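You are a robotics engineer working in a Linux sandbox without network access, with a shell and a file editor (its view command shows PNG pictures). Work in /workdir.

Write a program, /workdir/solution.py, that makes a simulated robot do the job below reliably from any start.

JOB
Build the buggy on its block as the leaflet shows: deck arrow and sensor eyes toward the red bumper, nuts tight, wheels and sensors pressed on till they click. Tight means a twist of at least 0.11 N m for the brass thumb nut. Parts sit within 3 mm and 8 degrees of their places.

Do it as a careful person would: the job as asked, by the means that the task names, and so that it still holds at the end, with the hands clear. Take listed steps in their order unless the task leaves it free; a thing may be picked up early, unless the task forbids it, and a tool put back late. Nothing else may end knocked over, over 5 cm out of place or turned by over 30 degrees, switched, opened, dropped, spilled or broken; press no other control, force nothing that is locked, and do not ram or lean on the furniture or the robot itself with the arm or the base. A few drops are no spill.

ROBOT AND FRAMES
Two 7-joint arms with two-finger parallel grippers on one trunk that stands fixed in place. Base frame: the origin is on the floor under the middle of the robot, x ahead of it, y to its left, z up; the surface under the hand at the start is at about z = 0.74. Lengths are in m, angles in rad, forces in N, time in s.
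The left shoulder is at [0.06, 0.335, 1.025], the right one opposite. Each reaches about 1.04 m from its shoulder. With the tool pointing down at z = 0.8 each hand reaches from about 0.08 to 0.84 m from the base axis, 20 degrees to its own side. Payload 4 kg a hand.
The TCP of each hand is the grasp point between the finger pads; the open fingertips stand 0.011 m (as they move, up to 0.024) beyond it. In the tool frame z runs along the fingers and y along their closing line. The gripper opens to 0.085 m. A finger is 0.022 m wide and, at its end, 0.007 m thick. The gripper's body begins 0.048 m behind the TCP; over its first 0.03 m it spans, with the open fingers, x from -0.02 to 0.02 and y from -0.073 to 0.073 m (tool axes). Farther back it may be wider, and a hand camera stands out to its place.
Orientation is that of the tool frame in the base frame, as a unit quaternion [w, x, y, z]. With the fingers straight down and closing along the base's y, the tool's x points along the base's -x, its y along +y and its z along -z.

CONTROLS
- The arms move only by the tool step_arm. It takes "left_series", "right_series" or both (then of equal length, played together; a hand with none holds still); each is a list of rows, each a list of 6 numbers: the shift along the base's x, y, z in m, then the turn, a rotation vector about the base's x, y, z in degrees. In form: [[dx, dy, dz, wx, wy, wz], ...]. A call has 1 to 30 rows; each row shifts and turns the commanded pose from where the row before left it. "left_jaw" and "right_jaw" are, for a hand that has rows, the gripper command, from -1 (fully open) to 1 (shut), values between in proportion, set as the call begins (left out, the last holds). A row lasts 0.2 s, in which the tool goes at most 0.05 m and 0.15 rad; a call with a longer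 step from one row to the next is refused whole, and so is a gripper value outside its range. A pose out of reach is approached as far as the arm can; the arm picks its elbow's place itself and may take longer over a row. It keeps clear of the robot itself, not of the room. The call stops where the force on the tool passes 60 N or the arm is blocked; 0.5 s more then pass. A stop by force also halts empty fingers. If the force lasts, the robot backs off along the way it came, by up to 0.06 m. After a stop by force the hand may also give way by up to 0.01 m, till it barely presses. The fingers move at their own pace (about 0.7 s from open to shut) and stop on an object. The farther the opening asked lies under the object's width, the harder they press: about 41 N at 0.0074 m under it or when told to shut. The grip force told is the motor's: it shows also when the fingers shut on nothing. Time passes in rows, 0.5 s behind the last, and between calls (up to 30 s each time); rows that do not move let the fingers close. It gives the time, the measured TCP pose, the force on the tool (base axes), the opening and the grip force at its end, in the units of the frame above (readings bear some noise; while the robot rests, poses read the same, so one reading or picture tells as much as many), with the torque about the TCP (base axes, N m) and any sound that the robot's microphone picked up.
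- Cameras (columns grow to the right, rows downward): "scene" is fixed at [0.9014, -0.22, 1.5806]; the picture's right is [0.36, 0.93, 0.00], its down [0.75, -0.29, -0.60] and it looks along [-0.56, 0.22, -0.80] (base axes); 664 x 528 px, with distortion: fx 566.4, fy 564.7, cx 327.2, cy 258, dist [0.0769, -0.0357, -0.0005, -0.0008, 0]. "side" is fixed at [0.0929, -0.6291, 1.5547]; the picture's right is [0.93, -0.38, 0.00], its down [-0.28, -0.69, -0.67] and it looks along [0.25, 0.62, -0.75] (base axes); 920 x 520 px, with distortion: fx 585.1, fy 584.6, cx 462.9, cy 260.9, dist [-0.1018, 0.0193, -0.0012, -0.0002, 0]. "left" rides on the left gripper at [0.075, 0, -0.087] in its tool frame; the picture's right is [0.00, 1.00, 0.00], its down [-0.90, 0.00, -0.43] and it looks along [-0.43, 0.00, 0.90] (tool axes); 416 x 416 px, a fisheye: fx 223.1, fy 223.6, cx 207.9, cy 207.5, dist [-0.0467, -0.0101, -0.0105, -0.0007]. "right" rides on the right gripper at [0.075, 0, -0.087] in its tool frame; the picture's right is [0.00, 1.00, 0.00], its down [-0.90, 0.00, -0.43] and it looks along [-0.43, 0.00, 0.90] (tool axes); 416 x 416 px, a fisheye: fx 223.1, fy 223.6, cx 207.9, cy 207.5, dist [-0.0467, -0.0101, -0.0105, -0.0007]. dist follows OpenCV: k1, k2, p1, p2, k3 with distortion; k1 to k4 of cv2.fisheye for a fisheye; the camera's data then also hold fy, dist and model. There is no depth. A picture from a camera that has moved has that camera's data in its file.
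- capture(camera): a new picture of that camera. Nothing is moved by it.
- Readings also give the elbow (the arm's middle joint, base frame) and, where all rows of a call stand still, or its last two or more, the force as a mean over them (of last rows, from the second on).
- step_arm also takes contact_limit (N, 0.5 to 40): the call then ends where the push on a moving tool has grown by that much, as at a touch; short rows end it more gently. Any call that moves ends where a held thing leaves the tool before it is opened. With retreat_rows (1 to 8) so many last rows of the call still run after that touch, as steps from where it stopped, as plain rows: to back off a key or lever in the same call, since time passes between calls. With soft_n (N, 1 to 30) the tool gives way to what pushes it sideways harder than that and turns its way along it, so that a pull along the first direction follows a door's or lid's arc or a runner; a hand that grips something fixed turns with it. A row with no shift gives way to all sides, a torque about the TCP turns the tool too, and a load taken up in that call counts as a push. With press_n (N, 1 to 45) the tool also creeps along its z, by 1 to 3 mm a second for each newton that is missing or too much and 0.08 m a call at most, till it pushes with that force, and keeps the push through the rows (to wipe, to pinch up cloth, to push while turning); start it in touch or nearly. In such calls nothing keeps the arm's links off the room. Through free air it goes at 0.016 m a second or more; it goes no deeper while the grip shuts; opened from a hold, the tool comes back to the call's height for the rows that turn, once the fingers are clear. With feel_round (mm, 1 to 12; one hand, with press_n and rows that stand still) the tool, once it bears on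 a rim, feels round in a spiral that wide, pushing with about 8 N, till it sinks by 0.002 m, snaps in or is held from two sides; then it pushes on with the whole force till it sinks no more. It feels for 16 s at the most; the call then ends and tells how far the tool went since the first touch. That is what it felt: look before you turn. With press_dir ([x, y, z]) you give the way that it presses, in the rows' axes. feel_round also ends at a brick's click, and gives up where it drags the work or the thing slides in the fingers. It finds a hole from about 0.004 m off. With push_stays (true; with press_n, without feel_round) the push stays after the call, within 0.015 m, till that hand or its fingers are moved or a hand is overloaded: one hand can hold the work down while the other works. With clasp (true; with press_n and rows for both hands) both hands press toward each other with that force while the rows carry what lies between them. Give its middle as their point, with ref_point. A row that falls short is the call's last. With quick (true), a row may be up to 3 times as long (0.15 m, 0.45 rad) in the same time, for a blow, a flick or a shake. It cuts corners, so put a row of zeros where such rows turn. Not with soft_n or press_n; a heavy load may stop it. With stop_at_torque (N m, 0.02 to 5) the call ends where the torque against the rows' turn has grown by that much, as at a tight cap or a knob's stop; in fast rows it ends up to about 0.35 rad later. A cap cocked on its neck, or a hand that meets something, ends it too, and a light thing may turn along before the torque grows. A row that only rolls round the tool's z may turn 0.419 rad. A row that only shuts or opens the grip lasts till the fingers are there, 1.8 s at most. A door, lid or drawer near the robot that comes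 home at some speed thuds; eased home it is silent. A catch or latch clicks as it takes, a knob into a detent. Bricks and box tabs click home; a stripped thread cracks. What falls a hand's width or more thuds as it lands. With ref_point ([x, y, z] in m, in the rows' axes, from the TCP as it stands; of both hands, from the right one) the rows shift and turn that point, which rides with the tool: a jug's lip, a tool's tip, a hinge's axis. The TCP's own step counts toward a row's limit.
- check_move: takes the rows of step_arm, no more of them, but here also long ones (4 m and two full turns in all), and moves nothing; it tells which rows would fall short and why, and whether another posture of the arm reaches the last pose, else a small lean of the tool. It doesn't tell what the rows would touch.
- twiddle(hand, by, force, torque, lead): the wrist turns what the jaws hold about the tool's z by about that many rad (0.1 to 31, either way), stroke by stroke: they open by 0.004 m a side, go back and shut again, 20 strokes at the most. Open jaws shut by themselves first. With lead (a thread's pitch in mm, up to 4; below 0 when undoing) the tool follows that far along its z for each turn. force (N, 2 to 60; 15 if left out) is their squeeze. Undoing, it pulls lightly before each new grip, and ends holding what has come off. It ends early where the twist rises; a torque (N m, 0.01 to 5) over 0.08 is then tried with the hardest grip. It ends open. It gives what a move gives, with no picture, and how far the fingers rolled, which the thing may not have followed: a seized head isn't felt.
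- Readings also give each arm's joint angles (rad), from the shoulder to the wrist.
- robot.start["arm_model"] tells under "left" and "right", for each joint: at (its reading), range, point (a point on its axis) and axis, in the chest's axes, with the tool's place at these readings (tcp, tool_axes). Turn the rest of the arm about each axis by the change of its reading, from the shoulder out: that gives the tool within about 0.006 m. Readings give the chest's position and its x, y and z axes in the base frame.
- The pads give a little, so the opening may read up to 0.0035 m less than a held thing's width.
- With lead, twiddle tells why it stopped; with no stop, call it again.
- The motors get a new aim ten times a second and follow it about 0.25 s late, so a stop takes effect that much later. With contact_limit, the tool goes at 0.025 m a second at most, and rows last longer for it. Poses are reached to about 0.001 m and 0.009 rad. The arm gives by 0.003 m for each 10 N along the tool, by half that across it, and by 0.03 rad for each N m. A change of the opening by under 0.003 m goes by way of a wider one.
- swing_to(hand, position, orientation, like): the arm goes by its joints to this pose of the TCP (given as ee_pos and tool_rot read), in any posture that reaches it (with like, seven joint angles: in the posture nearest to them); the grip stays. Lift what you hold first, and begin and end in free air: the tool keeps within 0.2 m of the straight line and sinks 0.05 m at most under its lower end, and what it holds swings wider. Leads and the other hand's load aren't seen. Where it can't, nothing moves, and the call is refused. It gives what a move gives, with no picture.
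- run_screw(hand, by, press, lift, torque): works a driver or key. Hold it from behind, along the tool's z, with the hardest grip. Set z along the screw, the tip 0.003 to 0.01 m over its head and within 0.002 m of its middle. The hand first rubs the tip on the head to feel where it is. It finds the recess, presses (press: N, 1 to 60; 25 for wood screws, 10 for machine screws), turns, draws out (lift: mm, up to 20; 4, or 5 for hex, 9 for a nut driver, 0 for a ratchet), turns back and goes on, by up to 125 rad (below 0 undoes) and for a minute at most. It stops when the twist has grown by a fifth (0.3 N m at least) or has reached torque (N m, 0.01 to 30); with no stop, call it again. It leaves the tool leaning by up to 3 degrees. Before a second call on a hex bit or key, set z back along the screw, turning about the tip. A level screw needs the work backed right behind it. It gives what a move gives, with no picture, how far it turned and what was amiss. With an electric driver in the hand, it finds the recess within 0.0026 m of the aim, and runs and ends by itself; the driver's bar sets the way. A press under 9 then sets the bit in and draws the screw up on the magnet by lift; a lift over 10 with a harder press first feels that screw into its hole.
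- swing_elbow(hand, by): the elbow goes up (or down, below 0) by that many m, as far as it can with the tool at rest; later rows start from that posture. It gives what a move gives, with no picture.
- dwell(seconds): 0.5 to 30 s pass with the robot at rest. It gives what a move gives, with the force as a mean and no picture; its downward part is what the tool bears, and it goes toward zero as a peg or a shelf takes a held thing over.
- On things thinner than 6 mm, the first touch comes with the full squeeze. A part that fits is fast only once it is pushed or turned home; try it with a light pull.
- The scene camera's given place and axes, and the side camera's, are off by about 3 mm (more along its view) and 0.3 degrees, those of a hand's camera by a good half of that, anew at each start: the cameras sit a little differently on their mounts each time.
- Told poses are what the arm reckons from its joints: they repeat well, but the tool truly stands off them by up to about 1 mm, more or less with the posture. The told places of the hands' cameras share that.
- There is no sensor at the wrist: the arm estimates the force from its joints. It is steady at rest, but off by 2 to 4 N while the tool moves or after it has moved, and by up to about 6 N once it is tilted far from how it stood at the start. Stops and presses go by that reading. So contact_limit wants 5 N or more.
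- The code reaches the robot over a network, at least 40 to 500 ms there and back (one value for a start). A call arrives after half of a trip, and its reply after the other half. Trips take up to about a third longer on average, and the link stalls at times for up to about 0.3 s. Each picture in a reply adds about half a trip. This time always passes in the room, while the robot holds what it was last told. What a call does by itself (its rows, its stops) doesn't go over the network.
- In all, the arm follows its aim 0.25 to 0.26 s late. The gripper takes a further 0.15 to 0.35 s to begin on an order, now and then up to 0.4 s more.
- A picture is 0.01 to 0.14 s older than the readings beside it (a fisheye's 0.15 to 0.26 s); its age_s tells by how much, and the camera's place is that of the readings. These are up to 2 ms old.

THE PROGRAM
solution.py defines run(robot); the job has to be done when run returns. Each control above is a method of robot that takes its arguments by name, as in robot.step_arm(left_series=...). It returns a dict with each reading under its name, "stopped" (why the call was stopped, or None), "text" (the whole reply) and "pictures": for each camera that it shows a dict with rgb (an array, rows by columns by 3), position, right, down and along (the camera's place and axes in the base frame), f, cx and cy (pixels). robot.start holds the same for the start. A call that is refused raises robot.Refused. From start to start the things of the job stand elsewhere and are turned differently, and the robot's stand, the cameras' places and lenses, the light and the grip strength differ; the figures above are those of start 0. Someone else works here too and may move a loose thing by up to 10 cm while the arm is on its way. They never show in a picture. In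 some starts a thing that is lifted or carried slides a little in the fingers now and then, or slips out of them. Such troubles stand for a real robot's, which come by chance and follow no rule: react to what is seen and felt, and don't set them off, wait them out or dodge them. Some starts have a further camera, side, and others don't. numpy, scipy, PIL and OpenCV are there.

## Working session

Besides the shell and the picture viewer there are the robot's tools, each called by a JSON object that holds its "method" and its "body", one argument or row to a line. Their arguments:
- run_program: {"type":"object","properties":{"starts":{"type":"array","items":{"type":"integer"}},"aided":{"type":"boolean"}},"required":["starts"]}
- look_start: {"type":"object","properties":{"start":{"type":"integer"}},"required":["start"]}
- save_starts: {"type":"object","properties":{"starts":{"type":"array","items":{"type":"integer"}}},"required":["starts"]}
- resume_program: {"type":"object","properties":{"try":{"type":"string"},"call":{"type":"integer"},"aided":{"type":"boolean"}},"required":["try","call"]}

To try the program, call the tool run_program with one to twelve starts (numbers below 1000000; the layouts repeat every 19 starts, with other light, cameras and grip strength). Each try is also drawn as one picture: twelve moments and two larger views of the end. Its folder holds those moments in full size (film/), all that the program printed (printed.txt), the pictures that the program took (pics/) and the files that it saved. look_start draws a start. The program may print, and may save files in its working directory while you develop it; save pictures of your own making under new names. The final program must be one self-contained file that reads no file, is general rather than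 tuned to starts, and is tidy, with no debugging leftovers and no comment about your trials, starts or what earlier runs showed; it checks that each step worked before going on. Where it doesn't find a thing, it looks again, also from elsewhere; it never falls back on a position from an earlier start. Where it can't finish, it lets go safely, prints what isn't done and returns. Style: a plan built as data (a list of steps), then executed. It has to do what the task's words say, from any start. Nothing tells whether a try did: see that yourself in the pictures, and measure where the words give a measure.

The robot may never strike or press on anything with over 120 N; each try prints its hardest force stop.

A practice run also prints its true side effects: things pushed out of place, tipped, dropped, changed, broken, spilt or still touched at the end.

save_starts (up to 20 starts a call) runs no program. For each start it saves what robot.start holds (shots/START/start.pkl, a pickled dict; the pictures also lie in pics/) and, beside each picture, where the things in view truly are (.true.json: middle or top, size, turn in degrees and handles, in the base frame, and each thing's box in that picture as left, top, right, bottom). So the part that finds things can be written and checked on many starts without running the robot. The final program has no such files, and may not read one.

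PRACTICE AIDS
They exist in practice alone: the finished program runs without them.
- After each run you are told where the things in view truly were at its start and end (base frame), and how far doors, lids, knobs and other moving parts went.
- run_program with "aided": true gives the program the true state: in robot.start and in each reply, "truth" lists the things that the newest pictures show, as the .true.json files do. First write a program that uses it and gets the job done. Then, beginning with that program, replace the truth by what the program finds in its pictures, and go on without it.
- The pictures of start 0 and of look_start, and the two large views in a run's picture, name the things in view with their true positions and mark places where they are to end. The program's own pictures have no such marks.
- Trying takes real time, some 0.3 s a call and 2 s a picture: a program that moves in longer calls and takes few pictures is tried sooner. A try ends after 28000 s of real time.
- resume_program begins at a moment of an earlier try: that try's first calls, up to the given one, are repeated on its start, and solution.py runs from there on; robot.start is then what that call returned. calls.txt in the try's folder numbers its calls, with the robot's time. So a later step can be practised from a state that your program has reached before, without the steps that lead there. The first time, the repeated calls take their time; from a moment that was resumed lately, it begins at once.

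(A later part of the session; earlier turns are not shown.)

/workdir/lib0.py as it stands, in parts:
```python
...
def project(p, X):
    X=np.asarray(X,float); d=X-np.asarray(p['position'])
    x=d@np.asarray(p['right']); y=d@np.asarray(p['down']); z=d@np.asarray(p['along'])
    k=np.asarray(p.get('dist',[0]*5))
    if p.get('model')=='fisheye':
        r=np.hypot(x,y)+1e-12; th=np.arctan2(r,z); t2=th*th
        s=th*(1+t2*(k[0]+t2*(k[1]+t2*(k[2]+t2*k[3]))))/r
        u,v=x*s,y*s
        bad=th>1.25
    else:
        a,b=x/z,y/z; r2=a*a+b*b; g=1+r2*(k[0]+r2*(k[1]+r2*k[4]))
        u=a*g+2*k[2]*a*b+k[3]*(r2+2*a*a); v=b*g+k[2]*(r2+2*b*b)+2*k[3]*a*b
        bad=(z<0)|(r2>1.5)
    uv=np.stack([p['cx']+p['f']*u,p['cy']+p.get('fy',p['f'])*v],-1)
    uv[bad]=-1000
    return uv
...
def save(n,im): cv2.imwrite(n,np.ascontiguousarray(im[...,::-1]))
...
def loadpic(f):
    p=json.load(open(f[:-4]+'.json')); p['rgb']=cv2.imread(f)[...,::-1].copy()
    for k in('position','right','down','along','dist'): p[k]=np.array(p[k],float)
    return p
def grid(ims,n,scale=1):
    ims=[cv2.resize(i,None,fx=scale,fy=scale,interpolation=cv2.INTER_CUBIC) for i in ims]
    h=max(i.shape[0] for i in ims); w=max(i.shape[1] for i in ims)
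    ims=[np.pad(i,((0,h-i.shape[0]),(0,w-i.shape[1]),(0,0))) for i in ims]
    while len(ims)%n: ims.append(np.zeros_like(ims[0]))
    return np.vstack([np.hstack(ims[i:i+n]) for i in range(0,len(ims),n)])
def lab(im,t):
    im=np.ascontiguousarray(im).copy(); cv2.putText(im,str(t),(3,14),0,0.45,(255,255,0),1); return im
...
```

View /workdir/v/a.png

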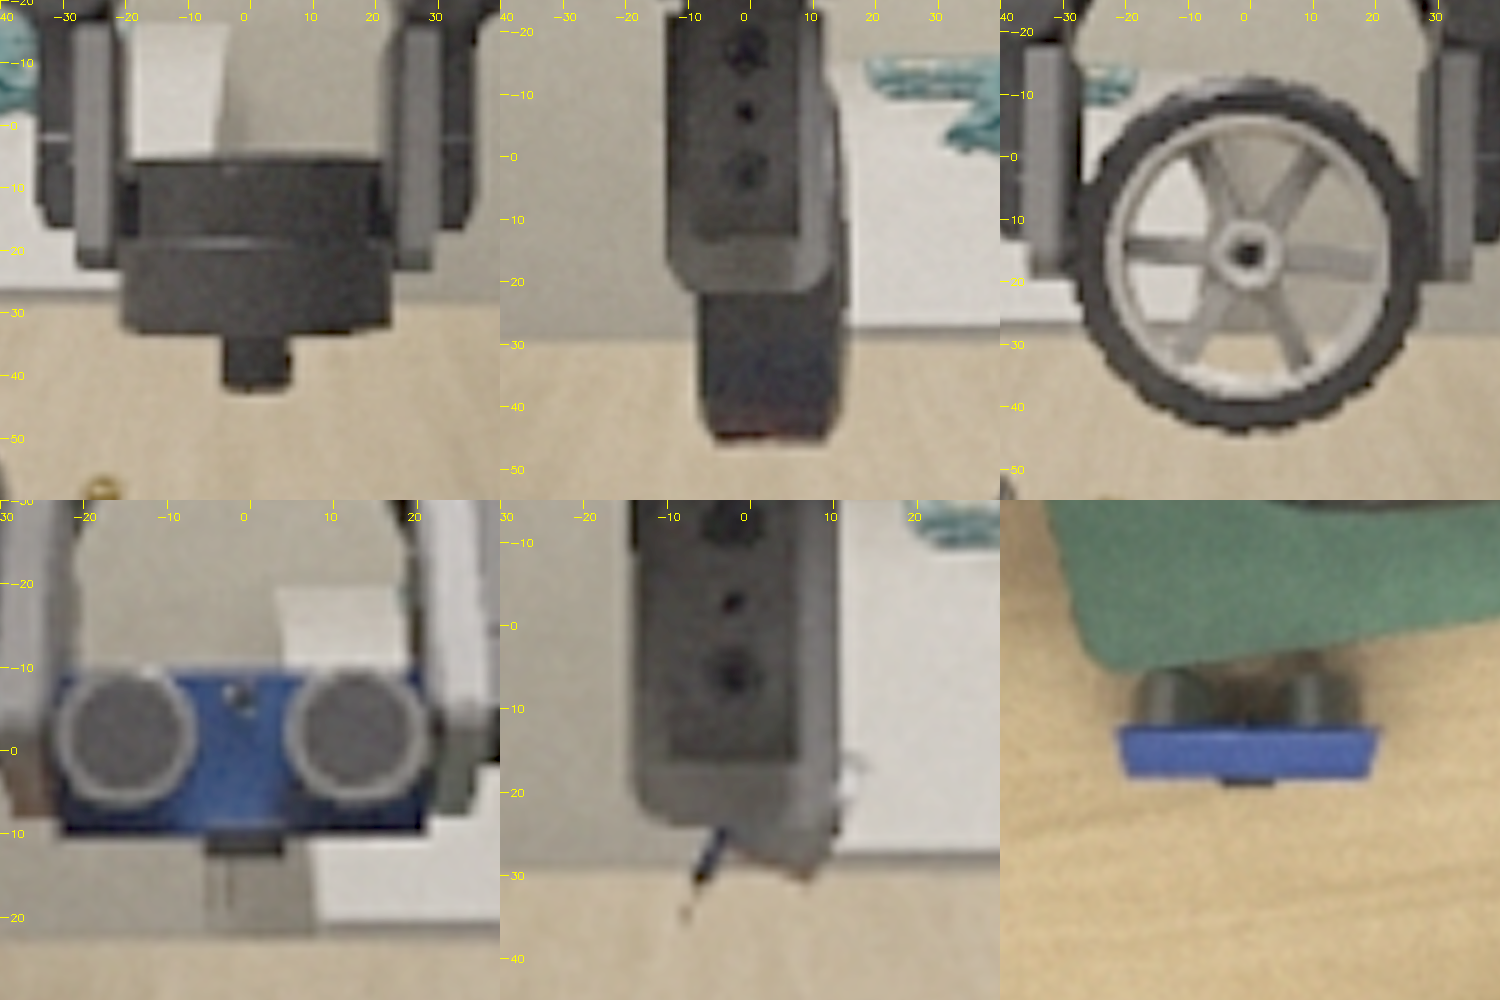

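```bash
cd /workdir
mkdir -p src; cat > src/00_geometry.py <<'EOF'
"""Builds the robot buggy on its block, in the order of its leaflet.

Every part is a small model of boxes and cylinders. The hand cameras find a part by its colour, then fit the
model's edges to the picture. The same models serve to plan grips that touch nothing else.
Lengths are in metres; the models are written in millimetres. Poses are 4 x 4 matrices.
"""
from dataclasses import dataclass, field

import cv2
import numpy as np
from scipy.optimize import least_squares
from scipy.spatial.transform import Rotation

MM = 0.001
X, Y, Z = np.eye(3)


# ---------------------------------------------------------------- geometry

def turn(axis, degrees):
    return Rotation.from_rotvec(np.radians(degrees) * np.asarray(axis, float)).as_matrix()


def pose(position=(0, 0, 0), rotation=np.eye(3)):
    result = np.eye(4)
    result[:3, :3], result[:3, 3] = rotation, position
    return result


def pose_mm(x, y, z, rotation=np.eye(3)):
    return pose(np.array([x, y, z]) * MM, rotation)


def inverse(frame):
    return pose(-frame[:3, :3].T @ frame[:3, 3], frame[:3, :3].T)


def carry(frame, points):
    return np.asarray(points) @ frame[:3, :3].T + frame[:3, 3]


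def shifted(frame, by):
    return pose(frame[:3, 3] + by, frame[:3, :3])


def unit(vectors):
    return vectors / (np.linalg.norm(vectors, axis=-1, keepdims=True) + 1e-12)


def rotvec(rotation):
    return Rotation.from_matrix(rotation).as_rotvec()


def swing(start, end):
    """The least rotation that takes one direction to another."""
    axis = np.cross(start, end)
    if np.linalg.norm(axis) < 1e-9:
        axis = np.cross(start, X if abs(start[0]) < 0.9 else Y)
    return turn(unit(axis), angle_between(start, end))


def angle_between(a, b):
    return np.degrees(np.arctan2(np.linalg.norm(np.cross(a, b)), np.dot(a, b)))


def nudged(frame, step):
    """The frame shifted by step[:3] and turned about its own origin by step[3:], in the outer axes."""
    return pose(frame[:3, 3] + step[:3], Rotation.from_rotvec(step[3:]).as_matrix() @ frame[:3, :3])


def difference(frame, reference):
    """The step that nudges the reference onto the frame."""
    return np.r_[frame[:3, 3] - reference[:3, 3], rotvec(frame[:3, :3] @ reference[:3, :3].T)]


def distance(a, b):
    return np.linalg.norm(a[:3, 3] - b[:3, 3])


@dataclass(eq=False)
class Solid:
    """A box, or a cylinder along its own z. Vague solids hide and obstruct, but their edges aren't fitted."""
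    frame: np.ndarray
    half: np.ndarray
    is_round: bool
    colour: str = ""
    vague: bool = False

    def moved(self, frame):
        return Solid(frame @ self.frame, self.half, self.is_round, self.colour, self.vague)

    def hit(self, eye, rays):
        """How far each ray from the eye goes till it meets the solid (inf for never), and which face it meets."""
        start = (eye - self.frame[:3, 3]) @ self.frame[:3, :3]
        rays = rays @ self.frame[:3, :3] + 1e-12
        a, b = (-self.half - start) / rays, (self.half - start) / rays
        near, far = np.minimum(a, b), np.maximum(a, b)
        if self.is_round:
            square = (rays[:, :2] ** 2).sum(1)
            middle = -(rays[:, :2] @ start[:2]) / square
            reach = middle ** 2 - (start[:2] @ start[:2] - self.half[0] ** 2) / square
            root = np.sqrt(np.abs(reach)) * np.sign(reach)
            near[:, :2], far[:, :2] = (middle - root)[:, None], (middle + root)[:, None]
        entry = near.max(1)
        return np.where((entry < far.min(1)) & (entry > 0), entry, np.inf), near.argmax(1)

    def gap(self, points):
        """Each point's distance from the solid, below zero inside."""
        local = np.abs((points - self.frame[:3, 3]) @ self.frame[:3, :3])
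        if self.is_round:
            over = np.stack([np.hypot(local[:, 0], local[:, 1]), local[:, 2]], 1) - self.half[1:]
        else:
            over = local - self.half
        return np.linalg.norm(np.maximum(over, 0), axis=1) + np.minimum(over.max(1), 0)

    def corners(self):
        if self.is_round:
            angles = np.linspace(0, 2 * np.pi, 24, endpoint=False)
            section = np.stack([np.cos(angles), np.sin(angles)], 1)
        else:
            section = np.array([[1, 1], [1, -1], [-1, -1], [-1, 1]])
        return carry(self.frame, np.array([(*s, end) for end in (-1, 1) for s in section]) * self.half)

    def skin(self, spacing):
        """Points all over the surface."""
        ticks = [np.linspace(-h, h, int(2 * h / spacing) + 2) for h in self.half]
        points = np.stack(np.meshgrid(*ticks, indexing="ij"), -1).reshape(-1, 3)
        points = points[(np.abs(points) > self.half - 1e-9).any(1)]
        if self.is_round:
            points[:, :2] = unit(points[:, :2]) * np.abs(points[:, :2]).max(1, keepdims=True)
        return carry(self.frame, points)

    def edges(self, eye, spacing):
        """Points on the edges, and on a cylinder's outline as the eye sees it, with their tangents."""
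        points, tangents = [], []

        def line(middle, axis):
            length = self.half[axis] - min(3 * MM, 0.2 * self.half[axis])
            if length > 0.5 * MM:
                along = np.linspace(-length, length, int(2 * length / spacing) + 2)
                points.append(middle + along[:, None] * np.eye(3)[axis])
                tangents.append(np.tile(np.eye(3)[axis], (len(along), 1)))

        if self.is_round:
            radius = self.half[0]
            angles = np.linspace(0, 2 * np.pi, max(12, int(2 * np.pi * radius / spacing)), endpoint=False)
            ring = np.stack([np.cos(angles), np.sin(angles), 0 * angles], 1)
            for end in (-1, 1):
                points.append(ring * radius + end * self.half[2] * Z)
                tangents.append(np.cross(Z, ring))
            local = (eye - self.frame[:3, 3]) @ self.frame[:3, :3]
            off_axis = np.hypot(*local[:2])
            if off_axis > radius:
                for side in (-1, 1):
                    at = np.arctan2(local[1], local[0]) + side * np.arccos(radius / off_axis)
                    line(radius * np.array([np.cos(at), np.sin(at), 0]), 2)
        else:
            for axis in range(3):
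                for signs in ((1, 1), (1, -1), (-1, 1), (-1, -1)):
                    line(np.insert(signs, axis, 0) * self.half, axis)
        return carry(self.frame, np.vstack(points)), np.vstack(tangents) @ self.frame[:3, :3].T


def box(x, y, z, colour="", vague=False):
    """A box from its three ranges in millimetres."""
    ranges = np.array([x, y, z], float) * MM
    return Solid(pose(ranges.mean(1)), np.abs(ranges[:, 1] - ranges[:, 0]) / 2, False, colour, vague)


def rod(diameter, span, colour="", at=(0, 0, 0), axis=Z, vague=False):
    """A cylinder that covers a span along an axis through a point, in millimetres."""
    middle = (np.array(at) + np.mean(span) * axis) * MM
    half = np.array([diameter, diameter, abs(span[1] - span[0])]) * MM / 2
    return Solid(pose(middle, swing(Z, axis)), half, True, colour, vague)


def placed(solids, frame):
    return [solid.moved(frame) for solid in solids]


def first_hit(solids, eye, rays):
    """For each ray the distance to the nearest solid, its index (-1 for none) and its face."""
    depth, index, face = np.full(len(rays), np.inf), np.full(len(rays), -1), np.zeros(len(rays), int)
    for i, solid in enumerate(solids):
        entry, side = solid.hit(eye, rays)
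        nearer = entry < depth
        depth[nearer], index[nearer], face[nearer] = entry[nearer], i, side[nearer]
    return depth, index, face


EOF
cat > src/10_models.py <<'EOF'
# ---------------------------------------------------------------- the kit, in its own frames

SIDES = (1, -1)
STUDS = [(85 * a, 36 * b) for a in SIDES for b in SIDES]

# Chassis and deck: x toward the red bumper, z up, the origin in the middle of the plate's top.
CHASSIS = [
    box((-96, 96), (-53, 53), (-4, 0), "blue"),
    box((-85, 85), (-40, 40), (-26, -4), vague=True),
    box((96, 101), (-30, 30), (-4, 4), "red"),
    *[box((-38, 38), (19.5 * b, 22.2 * b), (0, 5), "black") for b in SIDES],
    *[box((35 * a, 38 * a), (-22.2, 22.2), (0, 5), "black") for a in SIDES],
    *[box((-77, 77), (y * b, (y + 2.7) * b), (0, 5), "black") for y in (28, 50.5) for b in SIDES],
    *[box(x, (28 * b, 53.2 * b), (0, 5), "black") for x in ((-77, -74), (-7.3, 7.3), (74, 77)) for b in SIDES],
    *[rod(4, (0, 34), "steel", (x, y, 0), vague=True) for x, y in STUDS],
]
DECK = [
    box((-96, 96), (-50, 50), (-4, 0), "orange"),
    box((-31, -5), (-13, 13), (0, 25), "black"),
    box((11, 58), (-21.5, 21.5), (0, 5), "green", vague=True),
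    box((76.5, 80.5), (-6.2, 6.2), (0, 8), "black"),
    *[rod(5.7, (0, 0.02), "black", (x, y, 0)) for x, y in STUDS],
]
BATTERY = [box((-34, 34), (-18.5, 18.5), (-9.5, 9.5), "purple"), box((-21, 21), (-10.5, 10.5), (9.5, 9.52), "white")]
# Motor: x toward the gear end, the shaft along y.
MOTOR = [
    box((-3.5, 32.5), (-9.3, 9.3), (-11, 11), "yellow"),
    box((-14.5, -3.5), (-9, 9), (-10, 10), "yellow", vague=True),
    box((-31, -14.5), (-7.5, 7.5), (-10, 10), "steel", vague=True),
    rod(5.4, (9.3, 23.3), "white", (20.5, 0, 0), Y),
]
SPACER = [rod(12, (-11.5, 11.5), "white"), rod(5, (-11.52, 11.52), "black")]
NUT = [rod(16, (-5, 5), "brass"), rod(5, (-5.02, 5.02), "black")]
# Wheel: z out of the hub's socket.
WHEEL = [rod(60, (-11, 11), "black"), rod(47, (-11.02, 11.02), "grey"), rod(11, (11, 14), "grey", vague=True)]
# Scanner and sonar: the origin where they come to rest on their sockets; the sonar's eyes look along x.
SCANNER = [
    rod(44, (0, 14), "black"), rod(40, (14, 26), "black", vague=True), rod(42, (26, 28), "black"),
    rod(24, (28, 28.3), "red"), rod(11.5, (-9, 0), "black"),
]
SONAR = [
    box((-0.8, 0.8), (-22.5, 22.5), (2.5, 22.5), "blue"),
    *[rod(16, (0.8, 12.8), "steel", (0, 13 * b, 12.5), X) for b in SIDES],
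    box((-1.25, 1.25), (-5, 5), (0, 2.5), "black", vague=True),
    box((-0.3, 0.3), (-4.2, 4.2), (-6.5, 0), vague=True),
]

DOWN = np.diag([-1.0, 1.0, -1.0])
FULL_OPENING = 0.085


def fingertip(opening):
    """How far beyond the TCP the fingers end; their linkage carries them forward as they shut."""
    return np.interp(opening, np.array([0, 21, 38, 50, 60, 70, 85]) * MM,
                     np.array([23.7, 23.7, 22.4, 20.6, 18.6, 16, 10.8]) * MM)


def gripper(opening):
    """The hand in the tool frame; the two pads come first."""
    w, tip = opening / 2 / MM, fingertip(opening) / MM
    fingers = [((-11, 11), (w, w + 7.3), (tip - 38, tip)),
               ((-9, 9), (w + 7, w + 13.5), (tip - 42, tip - 5.5)),
               ((-19.5, 19.5), (w, w + 16), (tip - 56, tip - 38)),
               ((-14, 14), (w + 14, w + 31), (tip - 64, tip - 42)),
               ((-14, 14), (w + 10, 64 + w / 4), (-92, tip - 62))]
    return [box(x, (y[0] * side, y[1] * side), z) for x, y, z in fingers for side in SIDES] + [
        box((-20, 20), (-40, 40), (-80, -48)),
        rod(86, (-160, -72)),
        box((45, 98), (-18, 18), (-122, -82)),
        box((-48, 85), (-48, 48), (-330, -150))]


EOF
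cat > src/20_vision.py <<'EOF'
# ---------------------------------------------------------------- seeing

def ramp(value, low, high):
    return np.clip((value - low) / (high - low), 0, 1)


class View:
    """A hand camera's picture, the camera's pose, and the solids that hide part of what it shows."""

    def __init__(self, picture, mount=np.eye(4), hiders=()):
        axes = np.stack([picture["right"], picture["down"], picture["along"]], 1)
        self.told = pose(picture["position"], Rotation.from_matrix(axes).as_matrix())
        self.frame = self.told @ mount
        self.focal = np.array([picture["f"], picture["fy"]])
        self.centre = np.array([picture["cx"], picture["cy"]])
        self.lens = np.asarray(picture["dist"], float)[:4]
        self.rgb = np.asarray(picture["rgb"], np.float32)
        self.hiders = list(hiders)
        self.balance = np.ones(3, np.float32)
        self.maps = {}

    @property
    def eye(self):
        return self.frame[:3, 3]

    def project(self, points):
        local = (points - self.eye) @ self.frame[:3, :3]
        radius = np.hypot(local[..., 0], local[..., 1]) + 1e-12
        angle = np.minimum(np.arctan2(radius, local[..., 2]), 1.3)
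        bent = angle * np.polyval([*self.lens[::-1], 1], angle ** 2)
        return self.centre + self.focal * local[..., :2] * (bent / radius)[..., None]

    def rays(self, pixels):
        flat = ((np.asarray(pixels, float) - self.centre) / self.focal).reshape(-1, 1, 2)
        flat = cv2.fisheye.undistortPoints(flat, np.eye(3), self.lens).reshape(-1, 2)
        return unit(np.c_[flat, np.ones(len(flat))]) @ self.frame[:3, :3].T

    def on_level(self, pixels, height):
        rays = self.rays(pixels)
        return self.eye + rays * ((height - self.eye[2]) / np.minimum(rays[:, 2], -0.05))[:, None]

    def shows(self, points):
        """Which of these points lie in the picture with nothing known in front of them."""
        pixels = self.project(points)
        inside = (np.abs(pixels - self.centre) < 0.97 * self.centre).all(1)
        inside &= np.linalg.norm((pixels - self.centre) / self.focal, axis=1) < 0.97
        depth = first_hit(self.hiders, self.eye, unit(points - self.eye))[0]
        return inside & (depth > np.linalg.norm(points - self.eye, axis=1) - 0.5 * MM)

    def likeness(self, colour):
        """How much each pixel looks like a colour of the kit, from 0 to 1."""
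        if colour not in self.maps:
            r, g, b = np.log(cv2.GaussianBlur(self.rgb, (0, 0), 0.6) * self.balance + 6).transpose(2, 0, 1)
            light = np.maximum(np.maximum(r, g), b)
            spread = light - np.minimum(np.minimum(r, g), b)
            self.maps[colour] = {
                "blue": lambda: ramp(b - r, 0.2, 0.6) * ramp(b - g, 0.05, 0.25) * ramp(g - r, 0, 0.15),
                "purple": lambda: ramp(r - g, 0.05, 0.3) * ramp(b - g, 0.1, 0.4),
                "red": lambda: ramp(r - g, 0.35, 0.7) * ramp(g - b, 0.35, 0.15) * ramp(r - b, 0.2, 0.5),
                "orange": lambda: ramp(r - g, 0.2, 0.45) * ramp(g - b, 0.05, 0.25),
                "yellow": lambda: ramp(g - b, 0.35, 0.7) * ramp(r - g, -0.05, 0.08) * ramp(r - g, 0.5, 0.35),
                "brass": lambda: ramp(g - b, 0.35, 0.6) * ramp(r - g, -0.15, -0.02) * ramp(r - g, 0.4, 0.25),
                "white": lambda: ramp(spread, 0.24, 0.14) * ramp(light, 4.1, 4.6),
                "black": lambda: ramp(light, 4.5, 4.1) * ramp(spread, 0.5, 0.3),
            }[colour]().astype(np.float32)
        return self.maps[colour]


def sample(image, pixels):
    pixels = pixels.astype(np.float32)
    return cv2.remap(image, pixels[..., 0], pixels[..., 1], cv2.INTER_LINEAR, borderMode=cv2.BORDER_REPLICATE)


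def visible_edges(view, solids, frame, colour, spacing=2.5):
    """Points on the model's edges that the view should show, some pixels apart, in the model's frame.

    With them come their tangents, and whether the model's key colour begins (1) or ends (-1) across each.
    """
    eye = carry(inverse(frame), view.eye)
    pixel = np.linalg.norm(eye) / view.focal[0]
    found = [solid.edges(eye, spacing * pixel) for solid in solids if not solid.vague]
    points, tangents = (np.vstack(part) for part in zip(*found))
    rays = unit(points - eye)
    clear = first_hit(solids, eye, rays)[0] > np.linalg.norm(points - eye, axis=1) - 0.3 * MM
    clear &= np.linalg.norm(np.cross(rays, tangents), axis=1) > 0.25
    points, tangents, rays = points[clear], tangents[clear], rays[clear]
    across = unit(np.cross(rays, tangents))
    colours = np.array([solid.colour for solid in solids] + ["nothing"])
    sides, keep = [], np.ones(len(points), bool)
    for side in (-1, 1):
        _, near, face = first_hit(solids, eye, unit(rays + side * across * 0.2 / view.focal[0]))
        _, farther, _ = first_hit(solids, eye, unit(rays + side * across * 1.5 / view.focal[0]))
        keep &= (colours[near] == colours[farther]) & view.shows(carry(frame, points + side * across * 3 * pixel))
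        sides.append((colours[near], np.where(near < 0, 0, face)))
    (before, face_before), (after, face_after) = sides
    keep &= (before != after) | (face_before != face_after)
    change = (after == colour).astype(int) - (before == colour)
    return points[keep], tangents[keep], across[keep], change[keep], (before == after)[keep]


def find_edges(view, frame, edges, colour, reach):
    """Searches across each model edge: its pixel, the way across, how far off the real edge is, and how clear."""
    points, tangents, across, change, crease = edges
    pixels = view.project(carry(frame, points))
    along = unit(view.project(carry(frame, points + 1e-4 * tangents)) - pixels)
    normals = along[:, ::-1] * [1, -1]
    normals *= np.sign(((view.project(carry(frame, points + 1e-4 * across)) - pixels) * normals).sum(1))[:, None]
    offsets = np.arange(-np.ceil(reach) - 2, np.ceil(reach) + 2.1, 0.5)
    lines = pixels[:, None] + offsets[:, None] * normals[:, None]
    profile = sum(sample(view.rgb, lines + k * along[:, None]) for k in (-0.8, 0, 0.8)) / 3
    key = sample(view.likeness(colour), lines)
    slope = np.linalg.norm(profile[:, 5:-1] + profile[:, 4:-2] - profile[:, 2:-4] - profile[:, 1:-5], axis=2)
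    contrast = slope / (profile[:, 3:-3].sum(2) + 60)
    agreement = np.where(change[:, None] == 0, 0.6, 0.3 + 1.2 * change[:, None] * (key[:, 6:] - key[:, :-6]))
    strength = ramp(contrast, 0.05, 0.35) * np.clip(agreement, 0.02, 1) * np.where(crease, 0.5, 1)[:, None]
    peak = (slope[:, 1:-1] >= slope[:, :-2]) & (slope[:, 1:-1] > slope[:, 2:])
    offsets = offsets[4:-4]
    merit = peak * strength[:, 1:-1] * np.exp(-(offsets / reach) ** 2)
    row, best = np.arange(len(points)), merit.argmax(1)
    left, middle, right = (slope[row, best + k] for k in range(3))
    fraction = np.clip(0.25 * (left - right) / np.minimum(left - 2 * middle + right, -1e-6), -0.25, 0.25)
    return pixels, normals, offsets[best] + fraction, strength[row, best + 1] * peak[row, best]


@dataclass
class Fit:
    frame: np.ndarray
    support: float      # the share of the expected edges that the pictures bear out
    count: int


def fit(views, solids, colour, start, spread, reach=6.0, axes=np.eye(3)):
    """Fits a model's pose to the views. Spread tells how far it may shift along, and turn about, the axes."""
    frame = start
    basis = np.kron(np.eye(2), axes) * np.r_[np.array(spread[:3]) * MM, np.radians(spread[3:])]
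    state, support, count = np.zeros(6), 0.0, 0
    for width in [w for w in (16, 11, 8, 6, 4, 3, 2) if w <= reach] + [1.5, 1.2]:
        all_edges = [visible_edges(view, solids, frame, colour) for view in views]
        count = sum(len(edges[0]) for edges in all_edges)
        if count < 8:
            return Fit(frame, 0.0, count)
        for _ in range(2):
            slopes, misses, weights, worth = [], [], [], 0.0
            for view, edges in zip(views, all_edges):
                if len(edges[0]):
                    pixels, normals, miss, weight = find_edges(view, frame, edges, colour, width)
                    moved = [view.project(carry(nudged(frame, 1e-5 * step), edges[0])) for step in np.eye(6)]
                    slopes.append(np.stack([((m - pixels) * normals).sum(1) for m in moved], 1) / 1e-5 @ basis)
                    misses.append(miss)
                    weights.append(weight)
                    worth += (np.where(edges[3] == 0, 0.6, 1) * np.where(edges[4], 0.5, 1)).sum()
            slopes, misses, weights = np.vstack(slopes), np.concatenate(misses), np.concatenate(weights)
            step = np.zeros(6)
            for scale in np.array([0.8, 0.5, 0.35, 0.3]) * width:
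                trust = weights / (1 + ((misses - slopes @ step) / scale) ** 2) / max(0.5, 0.3 * width) ** 2
                step = np.linalg.solve(slopes.T * trust @ slopes + np.eye(6), slopes.T * trust @ misses - state)
            state += step
            frame = nudged(start, basis @ state)
            support = (weights * np.exp(-((misses - slopes @ step) / 0.9) ** 2)).sum() / worth
    return Fit(frame, support, count)


EOF
cat > build.sh <<'EOF'
#!/bin/bash
# build.sh [extra dev files...]
cd /workdir; cat src/*.py > sol.py; cat sol.py "$@" > solution.py
EOF
chmod +x build.sh; ./build.sh
cat > dev.py <<'EOF'
from lib0 import loadpic,save,grid,lab,glob,json,pickle,os
import lib0
from sol import *
np.set_printoptions(precision=4,suppress=True,linewidth=170)
CAM=pose((0.075,0,-0.087),Rotation.from_matrix(np.array([[0,1,0],[-0.9026,0,-0.4305],[-0.4305,0,0.9026]]).T).as_matrix())
def pic(run,n): return loadpic(glob.glob('runs/%03d_*/pics/%03d_*.png'%(run,n))[0])
def V(run,n,w=0.085,mount=np.eye(4)):
    v=View(pic(run,n),mount); v.hiders=placed(gripper(w),v.told@inverse(CAM))[:-2]; return v
def overlay(v,solids,frame,colour,size=500,margin=10,text='',gamma=0.75):
    e=visible_edges(v,solids,frame,colour)
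    allp=v.project(np.vstack([s.corners() for s in placed(solids,frame)]))
    lo=np.clip(allp.min(0)-margin,0,415); hi=np.clip(allp.max(0)+margin,0,415); c=(lo+hi)/2; k=size/max((hi-lo).max(),20)
    M=np.array([[k,0,size/2-k*c[0]],[0,k,size/2-k*c[1]]])
    im=cv2.warpAffine((255*(v.rgb/255)**gamma).astype(np.uint8),M,(size,size),flags=cv2.INTER_CUBIC)
    if len(e[0]):
        px,n,miss,w=find_edges(v,frame,e,colour,2)
        for a,b,ww in zip(px,px+n*miss[:,None],w):
            a=tuple(np.round((a@M[:,:2].T+M[:,2])*16).astype(int)); b=tuple(np.round((b@M[:,:2].T+M[:,2])*16).astype(int))
            if ww>0.1: cv2.line(im,a,b,(255,0,255),1,cv2.LINE_AA,4)
            cv2.circle(im,a,16,(0,255,0) if ww>0.1 else (255,0,0),-1,cv2.LINE_AA,4)
    return lab(im,text)
def desc(T):
    return '(%.1f %.1f %.1f) yaw %.2f tilt %.2f'%(*(T[:3,3]*1000),np.degrees(np.arctan2(T[1,0],T[0,0])),angle_between(T[:3,2],Z))
EOF
cat > ex2.py <<'EOF'
from dev import *
import time
C=pose_mm(433.5,30,774,turn(Z,-90)); ims=[]
for n in (19,21,23,35,72):
    v=V(3,n); t=time.time(); f=fit([v],CHASSIS,'blue',C,(10,10,10,3,3,3)); print(n,desc(f.frame),f.support,f.count,time.time()-t)
    if n in(21,35): ims.append(overlay(v,CHASSIS,f.frame,'blue',800))
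D=pose_mm(390,-202,766,turn(Z,-90))
for n in (48,50,74):
    v=V(3,n); f=fit([v],DECK,'orange',D,(10,10,10,3,3,3)); print(n,desc(f.frame),f.support,f.count)
    if n in(48,74): ims.append(overlay(v,DECK,f.frame,'orange',800))
save('v/a.png',grid(ims,2))
EOF
python3 ex2.py
```

```text
19 (434.1 29.6 773.6) yaw -89.95 tilt 0.28 0.6443733685931876 1440 0.3109762668609619
21 (434.3 29.7 774.0) yaw -90.04 tilt 0.39 0.6290416801864146 1565 0.3009371757507324
23 (434.2 30.5 774.0) yaw -90.01 tilt 0.22 0.6259112876115994 1395 0.28812599182128906
35 (436.2 29.6 772.6) yaw -89.82 tilt 0.46 0.5289176503029898 1232 0.25190186500549316
72 (434.2 30.3 774.8) yaw -90.09 tilt 0.22 0.4302197453201425 954 0.2262742519378662
48 (389.5 -202.2 765.6) yaw -89.91 tilt 0.25 0.643415640179449 531
50 (389.4 -203.3 765.2) yaw -89.92 tilt 0.31 0.5528817632895633 555
74 (388.8 -201.0 765.2) yaw -90.06 tilt 0.23 0.4738747138804985 332
```

View /workdir/v/a.png

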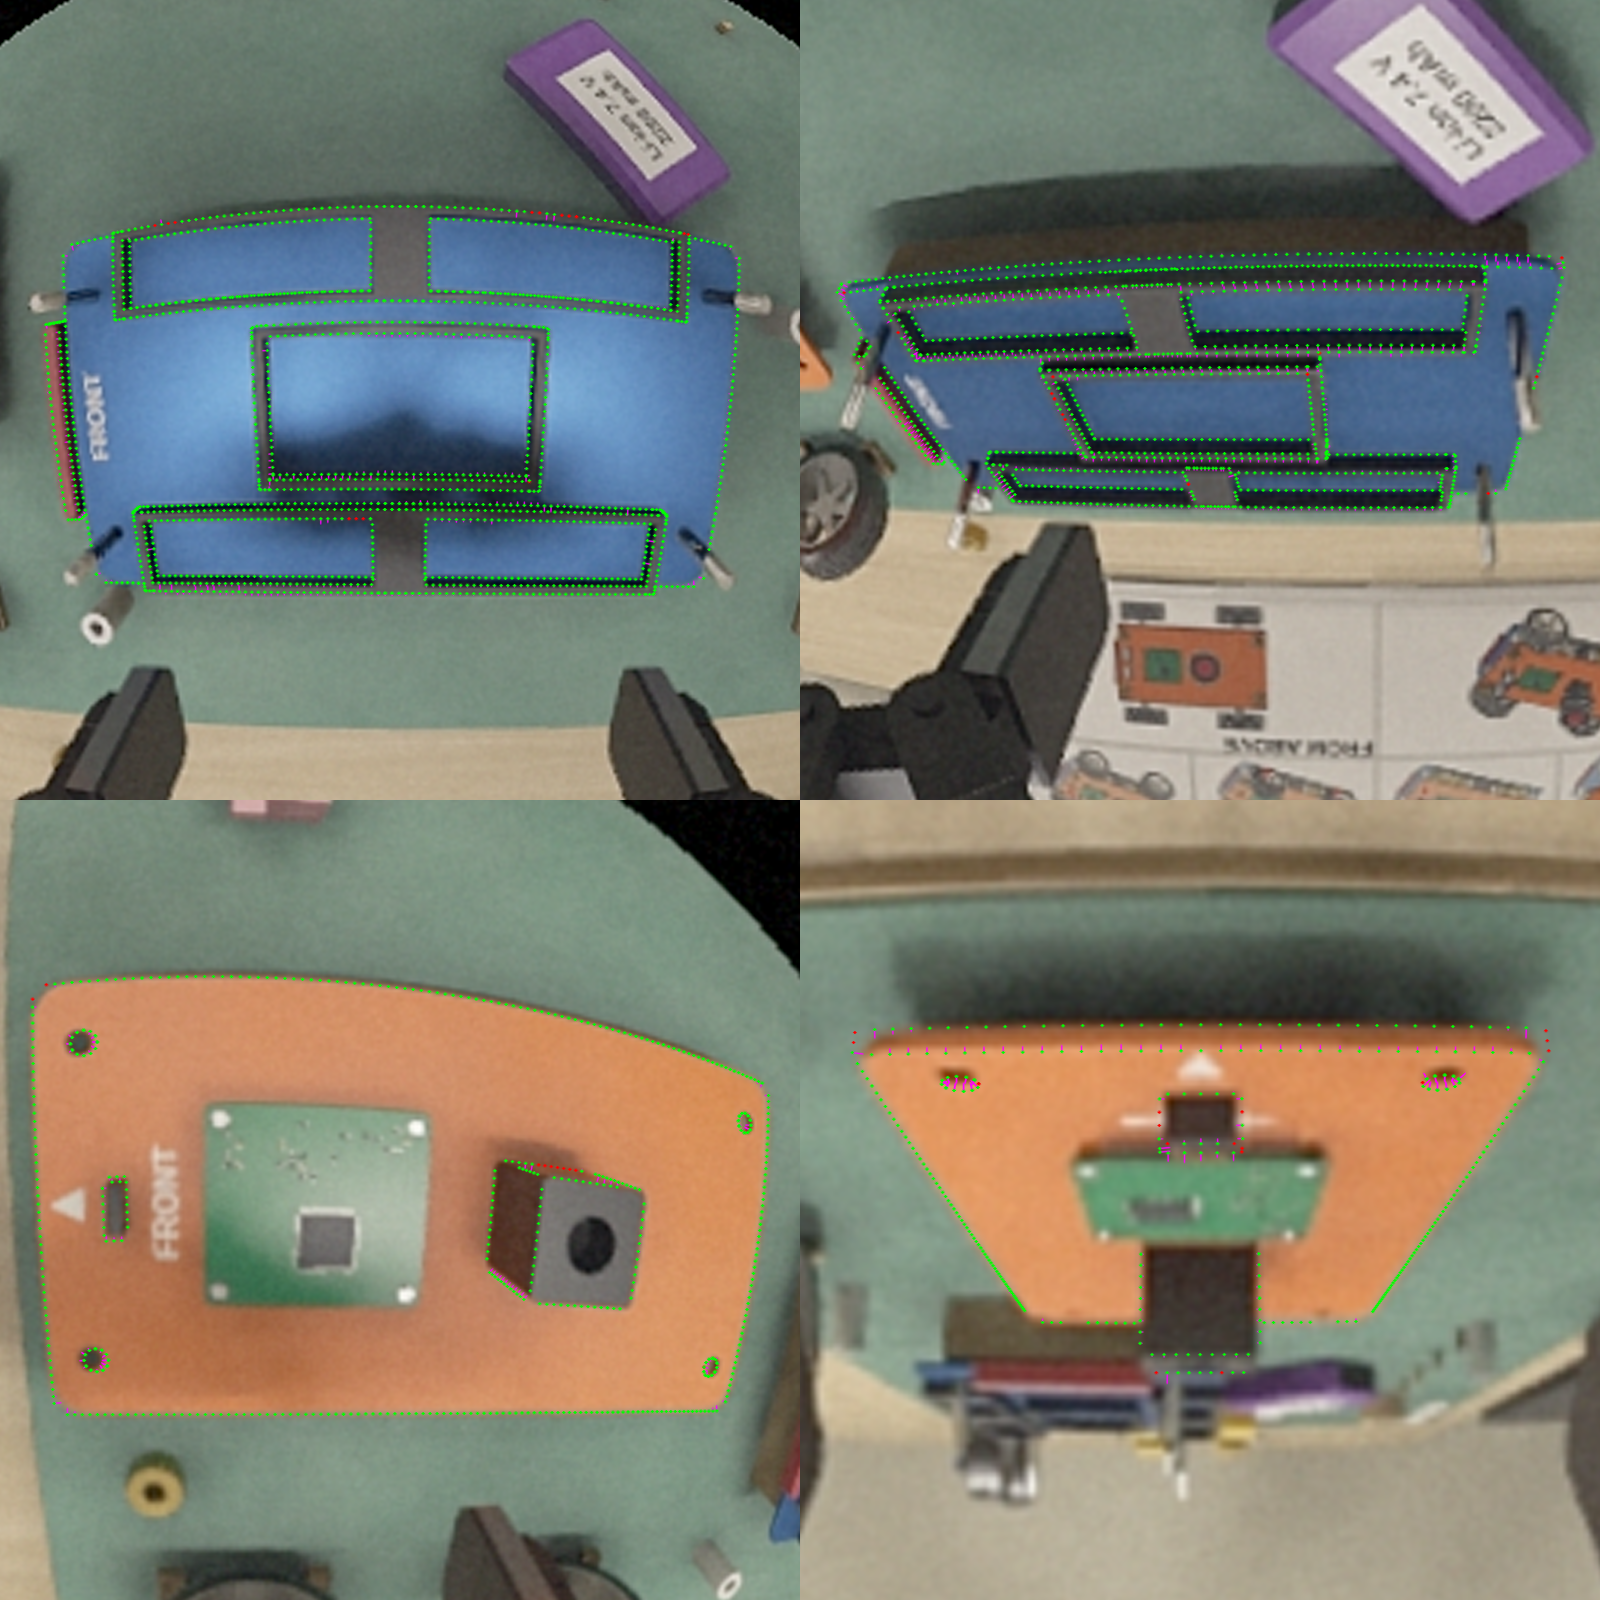

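```bash
cd /workdir; python3 -c "
from dev import *
for s in range(19):
    d=pickle.load(open(f'shots/{s}/start.pkl','rb')); o=[]
    for h in('left','right'):
        q=d[h+'_tool_rot']; T=pose(d[h+'_ee_pos'],Rotation.from_quat(q[1:]+q[:1]).as_matrix()); v=View(d['pictures'][h])
        c=inverse(T)@v.told; o+=[np.round(c[:3,3]*1000,1),np.round(np.degrees(rotvec(CAM[:3,:3].T@c[:3,:3])),1),np.round(d[h+'_joint angles'],1)]
    if s<8: print(s,*o,v.focal,v.centre,v.lens, round(float(np.degrees(np.arctan2(-T[1,0],-T[0,0])))))
"; cat runs/004_start0/calls.txt | sed -n 38,60p | tr '\n' ';'
```

```text
0 [ 75.3   0.  -87.8] [-0.   0.1  0. ] [-0.   0.5 -0.7  1.3  0.3  1.4  2.5] [ 75.4  -0.9 -87.4] [-0.1  0.1  0.1] [ 0.5  0.5  0.9  1.6 -0.4  1.3 -2.7] [223.1 223.6] [207.9 207.5] [-0.0467 -0.0101 -0.0105 -0.0007] 0
1 [ 75.5  -0.2 -87.6] [ 0.   0.1 -0.1] [-0.7  0.5 -1.3  1.5  0.4  1.5  2.6] [ 75.3  -0.5 -87.1] [-0.   0.  -0.1] [ 0.4  0.4 -0.3  1.4  0.1  1.4  2.4] [223.1 223.6] [207.9 207.5] [-0.0467 -0.0101 -0.0105 -0.0007] 0
2 [ 74.6   0.  -87.7] [-0. -0. -0.] [ 0.1  0.6 -0.5  1.2  0.3  1.4  2.5] [ 74.5   1.1 -87.4] [-0. -0.  0.] [ 2.1 -0.5  1.4  1.6  0.5  1.6  2.4] [223.1 223.6] [207.9 207.5] [-0.0467 -0.0101 -0.0105 -0.0007] 0
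3 [ 74.8   0.3 -87.5] [ 0.1 -0.   0. ] [ 0.7  0.4 -0.1  1.5  0.   1.3  2.3] [ 75.7   0.5 -87.4] [0.  0.1 0.1] [ 0.   0.2  0.7  1.5 -0.1  1.5 -2.5] [223.1 223.6] [207.9 207.5] [-0.0467 -0.0101 -0.0105 -0.0007] 0
4 [ 75.7  -0.3 -87.6] [-0.   0.   0.1] [ 0.1  0.2 -0.4  1.5  0.1  1.5  2.7] [ 75.   -1.3 -87.3] [0.  0.1 0.1] [-0.1  0.5 -0.8  1.3  0.4  1.4  2.5] [223.1 223.6] [207.9 207.5] [-0.0467 -0.0101 -0.0105 -0.0007] 0
5 [ 74.9  -0.6 -87.7] [ 0.1 -0.   0. ] [ 0.1  0.3 -0.4  1.4  0.1  1.5  2.6] [ 74.5  -0.6 -87.1] [ 0.1 -0.  -0. ] [-0.3  0.3 -0.9  1.5  0.2  1.5  2.6] [223.1 223.6] [207.9 207.5] [-0.0467 -0.0101 -0.0105 -0.0007] 0
6 [ 75.7  -0.2 -87.6] [-0.   0.1  0. ] [-0.4  0.4 -0.7  1.6  0.3  1.3  2.7] [ 75.4  -0.9 -87.4] [ 0.1  0.  -0. ] [-0.2  0.6 -0.8  1.4  0.4  1.4  2.5] [223.1 223.6] [207.9 207.5] [-0.0467 -0.0101 -0.0105 -0.0007] 0
7 [ 74.8  -0.5 -87.6] [0.  0.1 0. ] [-0.2  0.2 -0.7  1.5  0.1  1.4  2.6] [ 74.2   0.5 -87.5] [0.1 0.2 0. ] [-0.2  0.5 -0.8  1.4  0.4  1.4  2.5] [223.1 223.6] [207.9 207.5] [-0.0467 -0.0101 -0.0105 -0.0007] 0
38 57.4 s step_arm;39 60.3 s step_arm;40 62.0 s step_arm;41 67.5 s step_arm;42 70.8 s step_arm;43 73.1 s step_arm;44 73.5 s capture;45 75.7 s step_arm;46 76.0 s capture;47 76.6 s capture;48 78.2 s step_arm;49 78.5 s capture;50 79.1 s capture;51 80.8 s step_arm;52 81.2 s capture;53 81.7 s capture;54 83.5 s step_arm;55 83.9 s capture;56 84.4 s capture;57 85.6 s step_arm;58 86.0 s capture;59 90.8 s step_arm;60 91.1 s capture;
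```

```bash
cd /workdir
cat > src/30_hand.py <<'EOF'
# ---------------------------------------------------------------- moving

STILL = [0.0] * 6
UPPER_ARM, FOREARM, WRIST_TO_TCP = 0.421, 0.314, 0.31


class Trouble(Exception):
    """A step didn't work; it may work when tried anew."""


def tool_rotation(yaw, lean=(0, 0, 0)):
    """Fingers down, turned by yaw degrees, then leant by a rotation vector in degrees."""
    return Rotation.from_rotvec(np.radians(lean)).as_matrix() @ turn(Z, yaw) @ DOWN


def yaw_and_lean(rotation):
    lean = swing(-Z, rotation[:, 2])
    flat = lean.T @ rotation @ DOWN
    return np.degrees(np.arctan2(flat[1, 0], flat[0, 0])), np.degrees(rotvec(lean))


def wrapped(degrees):
    return (degrees + 180) % 360 - 180


class Hand:
    """One arm with its gripper and camera."""

    def __init__(self, robot, name):
        self.robot, self.name, self.reading = robot, name, robot.start
        model = robot.start["arm_model"][name]
        self.shoulder = np.array(robot.start["chest position"]) + model["point"][1]
        self.roll_sign = -np.sign(np.dot(model["axis"][6], np.array(model["tool_axes"])[:, 2]))
        self.aim = self.tool
        self.camera = inverse(self.tool) @ View(robot.start["pictures"][name]).told
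        self.mount, self.balance = np.eye(4), np.ones(3, np.float32)

    @property
    def tool(self):
        w, x, y, z = self.reading[self.name + "_tool_rot"]
        return pose(self.reading[self.name + "_ee_pos"], Rotation.from_quat([x, y, z, w]).as_matrix())

    @property
    def opening(self):
        return self.reading[self.name + "_grip_width"]

    @property
    def force(self):
        return np.array(self.reading[self.name + "_ft_force"])

    def posture(self, tool):
        """With the elbow up: the wrist's distance from the shoulder, its bend, and its roll from mid-range."""
        to_wrist = tool[:3, 3] - WRIST_TO_TCP * tool[:3, 2] - self.shoulder
        span, way = np.linalg.norm(to_wrist), unit(to_wrist)
        along = np.clip((span ** 2 + FOREARM ** 2 - UPPER_ARM ** 2) / (2 * span * FOREARM), -1, 1)
        forearm = along * way - np.sqrt(1 - along ** 2) * unit(Z - way * way[2])
        local = forearm @ tool[:3, :3]
        return span, angle_between(forearm, tool[:3, 2]), np.degrees(np.arctan2(local[1], local[0]))

    def strain(self, tool):
        """How awkward a pose is for the arm: 0 is easy, and from 10 on it is likely out of reach."""
        span, bend, roll = self.posture(tool)
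        return (10 * ramp(span, 0.33, 0.245) ** 2 + 10 * ramp(span, 0.66, 0.728) ** 2 + 10 * ramp(bend, 95, 118) ** 2
                + 5 * ramp(bend, 30, 5) ** 2 + 10 * ramp(abs(roll), 110, 175) ** 2)

    def route(self, waypoints, start=None):
        """Poses close together through the waypoints, with the wrist rolling the way that its range allows."""
        here = self.aim if start is None else start
        roll = self.posture(here)[2]
        if start is None:
            roll = np.degrees(self.roll_sign * self.reading[self.name + "_joint angles"][6])
        poses = [here]
        for goal, step in waypoints:
            (yaw, lean), (goal_yaw, goal_lean) = yaw_and_lean(here[:3, :3]), yaw_and_lean(goal[:3, :3])
            by, goal_roll = wrapped(goal_yaw - yaw), self.posture(goal)[2]
            if abs(by) > 20:
                by += 360 * np.round((goal_roll - roll - by) / 360)
            roll = goal_roll if abs(by) > 20 else roll + wrapped(goal_roll - roll)
            count = max(distance(goal, here) / step, (abs(by) + np.linalg.norm(goal_lean - lean)) / 8.2)
            count = int(np.ceil(count + 1e-6))
            for k in np.arange(1, count + 1) / count:
                poses.append(pose(here[:3, 3] + k * (goal[:3, 3] - here[:3, 3]),
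                                  tool_rotation(yaw + k * by, lean + k * (goal_lean - lean))))
            here = goal
        return poses

    @staticmethod
    def rows(poses):
        steps = np.array([difference(after, before) for before, after in zip(poses, poses[1:])])
        return np.c_[steps[:, :3], np.degrees(steps[:, 3:])].tolist()

    def can_follow(self, poses):
        """Asks the robot whether the arm gets through these poses, the first of which is the present aim."""
        picks = np.unique(np.linspace(0, len(poses) - 1, 30).round().astype(int))
        try:
            reply = self.robot.check_move(**{self.name + "_series": self.rows([poses[i] for i in picks])})
        except self.robot.Refused:
            return False
        return "fall short" not in reply["text"]

    def call(self, control, **arguments):
        self.reading = getattr(self.robot, control)(**arguments)
        return self.reading

    def play(self, rows, opening=None, **options):
        """Runs rows, and tells whether they ran to their end."""
        if opening is not None:
            options[self.name + "_jaw"] = float(np.clip(1 - 2 * opening / FULL_OPENING, -1, 1))
        for first in range(0, len(rows), 30):
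            self.call("step_arm", **{self.name + "_series": rows[first:first + 30]}, **options)
            for row in rows[first:first + 30]:
                self.aim = nudged(self.aim, np.r_[row[:3], np.radians(row[3:])])
            off = difference(self.tool, self.aim)
            astray = np.linalg.norm(off[:3]) > 4 * MM or np.linalg.norm(off[3:]) > 0.04
            if self.reading["stopped"] or astray:
                self.aim = self.tool
                return False
        return True

    def move(self, *waypoints, opening=None, rest=0, **options):
        """Goes through waypoints, each a pose and the length of a row on the way to it."""
        return self.play(self.rows(self.route(waypoints)) + [STILL] * rest, opening, **options)

    def set_opening(self, opening):
        self.play([STILL], opening)

    def look(self):
        picture = self.robot.capture(camera=self.name)["pictures"][self.name]
        view = View(picture, self.mount, placed(gripper(self.opening)[:-2], self.tool))
        view.balance, view.tool = self.balance, self.tool
        return view


EOF
cat > t_survey.py <<'EOF'
import pickle, time
def find_chassis(view):
    level=0.74+0.036
    xs,ys=np.meshgrid(np.arange(0.1,0.9,0.002),np.arange(-0.7,0.7,0.002),indexing='ij')
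    P=np.stack([xs,ys,0*xs+level],-1)
    blue=sample(view.likeness('blue'),view.project(P))*view.shows(P.reshape(-1,3)).reshape(xs.shape)
    m=cv2.morphologyEx((blue>0.3).astype(np.uint8),cv2.MORPH_CLOSE,np.ones((9,9)))
    best=None
    for c in cv2.findContours(m,cv2.RETR_EXTERNAL,cv2.CHAIN_APPROX_NONE)[0]:
        if cv2.contourArea(c)<2500: continue
        (cx,cy),(a,b),ang=cv2.minAreaRect(P[c[:,0,1],c[:,0,0],:2].astype(np.float32))
        for yaw in (ang+90*(b>a),ang+90*(b>a)+180):
            f=fit([view],CHASSIS,'blue',pose((cx,cy,level-0.002),turn(Z,yaw)),(10,10,8,0.3,0.3,4),6)
            red=sample(view.likeness('red'),view.project(carry(f.frame,[[0.0985,y,0.004] for y in(-.02,0,.02)]))[None]).mean()
            print('chassis',f.frame[:3,3],f.support,red)
            if best is None or f.support+red>best[0]: best=(f.support+red,f.frame)
    return best[1]
def run(robot):
    hands={n:Hand(robot,n) for n in('left','right')}; L,R=hands['left'],hands['right']
    log=[]
    def go(h,p,yaw,lean=(0,0,0),tag=None,opening=None):
        g=pose(p,tool_rotation(yaw,lean)); ok=h.move((g,0.045),rest=2 if tag else 0,opening=opening)
        r=h.reading
        print(h.name,tag,np.round(p,3),yaw,lean,ok,r['time'],np.round(h.posture(g),2),np.round(np.degrees(r[h.name+'_joint angles'])),r[h.name+'_elbow'],'' if ok else r['text'][-300:])
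        if tag:
            v=h.look(); log.append((h.name,tag,v,h.opening)); return v
    park={'left':(0.42,0.42,1.02),'right':(0.42,-0.56,1.02)}
    go(L,park['left'],180)
    v=go(R,(0.42,-0.1,1.03),200,tag='over')
    C=find_chassis(v); c=C[:3,3]
    for h,s in((R,-1),(L,1)):
        az=30*-s
        for yaw,lean in((az+80,(0,0,0)),(az+130,(25,0,0)),(az+180,(0,0,0)),(az+230,(-25,0,0)),(az+280,(0,0,0))):
            Rr=tool_rotation(yaw,lean)
            go(h,c-Rr@[0.055,0,0.075],yaw,lean,'cal')
        go(h,c+[0,0,0.06],az+280,opening=0.004)
        go(h,c+[0,0,0.031],az+280)
        h.move((pose(c+[0,0,0.015],h.aim[:3,:3]),0.002),contact_limit=6)
        print('touch',h.tool[:3,3],h.force); log.append((h.name,'touch',h.tool,h.opening))
        go(h,c+[0,0,0.1],az+280,opening=0.085)
        for dx,dy in((-0.13,0.1),(-0.13,0.33),(0.08,0.33),(0.08,0.1)):
            yaw=270 if s<0 else 90
            go(h,(max(c[0]+dx,0.33),c[1]+s*(dy-0.04),0.93),yaw,tag='survey')
        go(h,park[h.name],180)
    for l in log:
        if isinstance(l[2],View): l[2].maps={}; l[2].rgb=l[2].rgb.astype(np.uint8); l[2].hiders=[]
    pickle.dump([(a,b,c.__dict__ if isinstance(c,View) else c,d) for a,b,c,d in log],open('log.pkl','wb'))
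EOF
./build.sh t_survey.py
```

```text
(no output)
```

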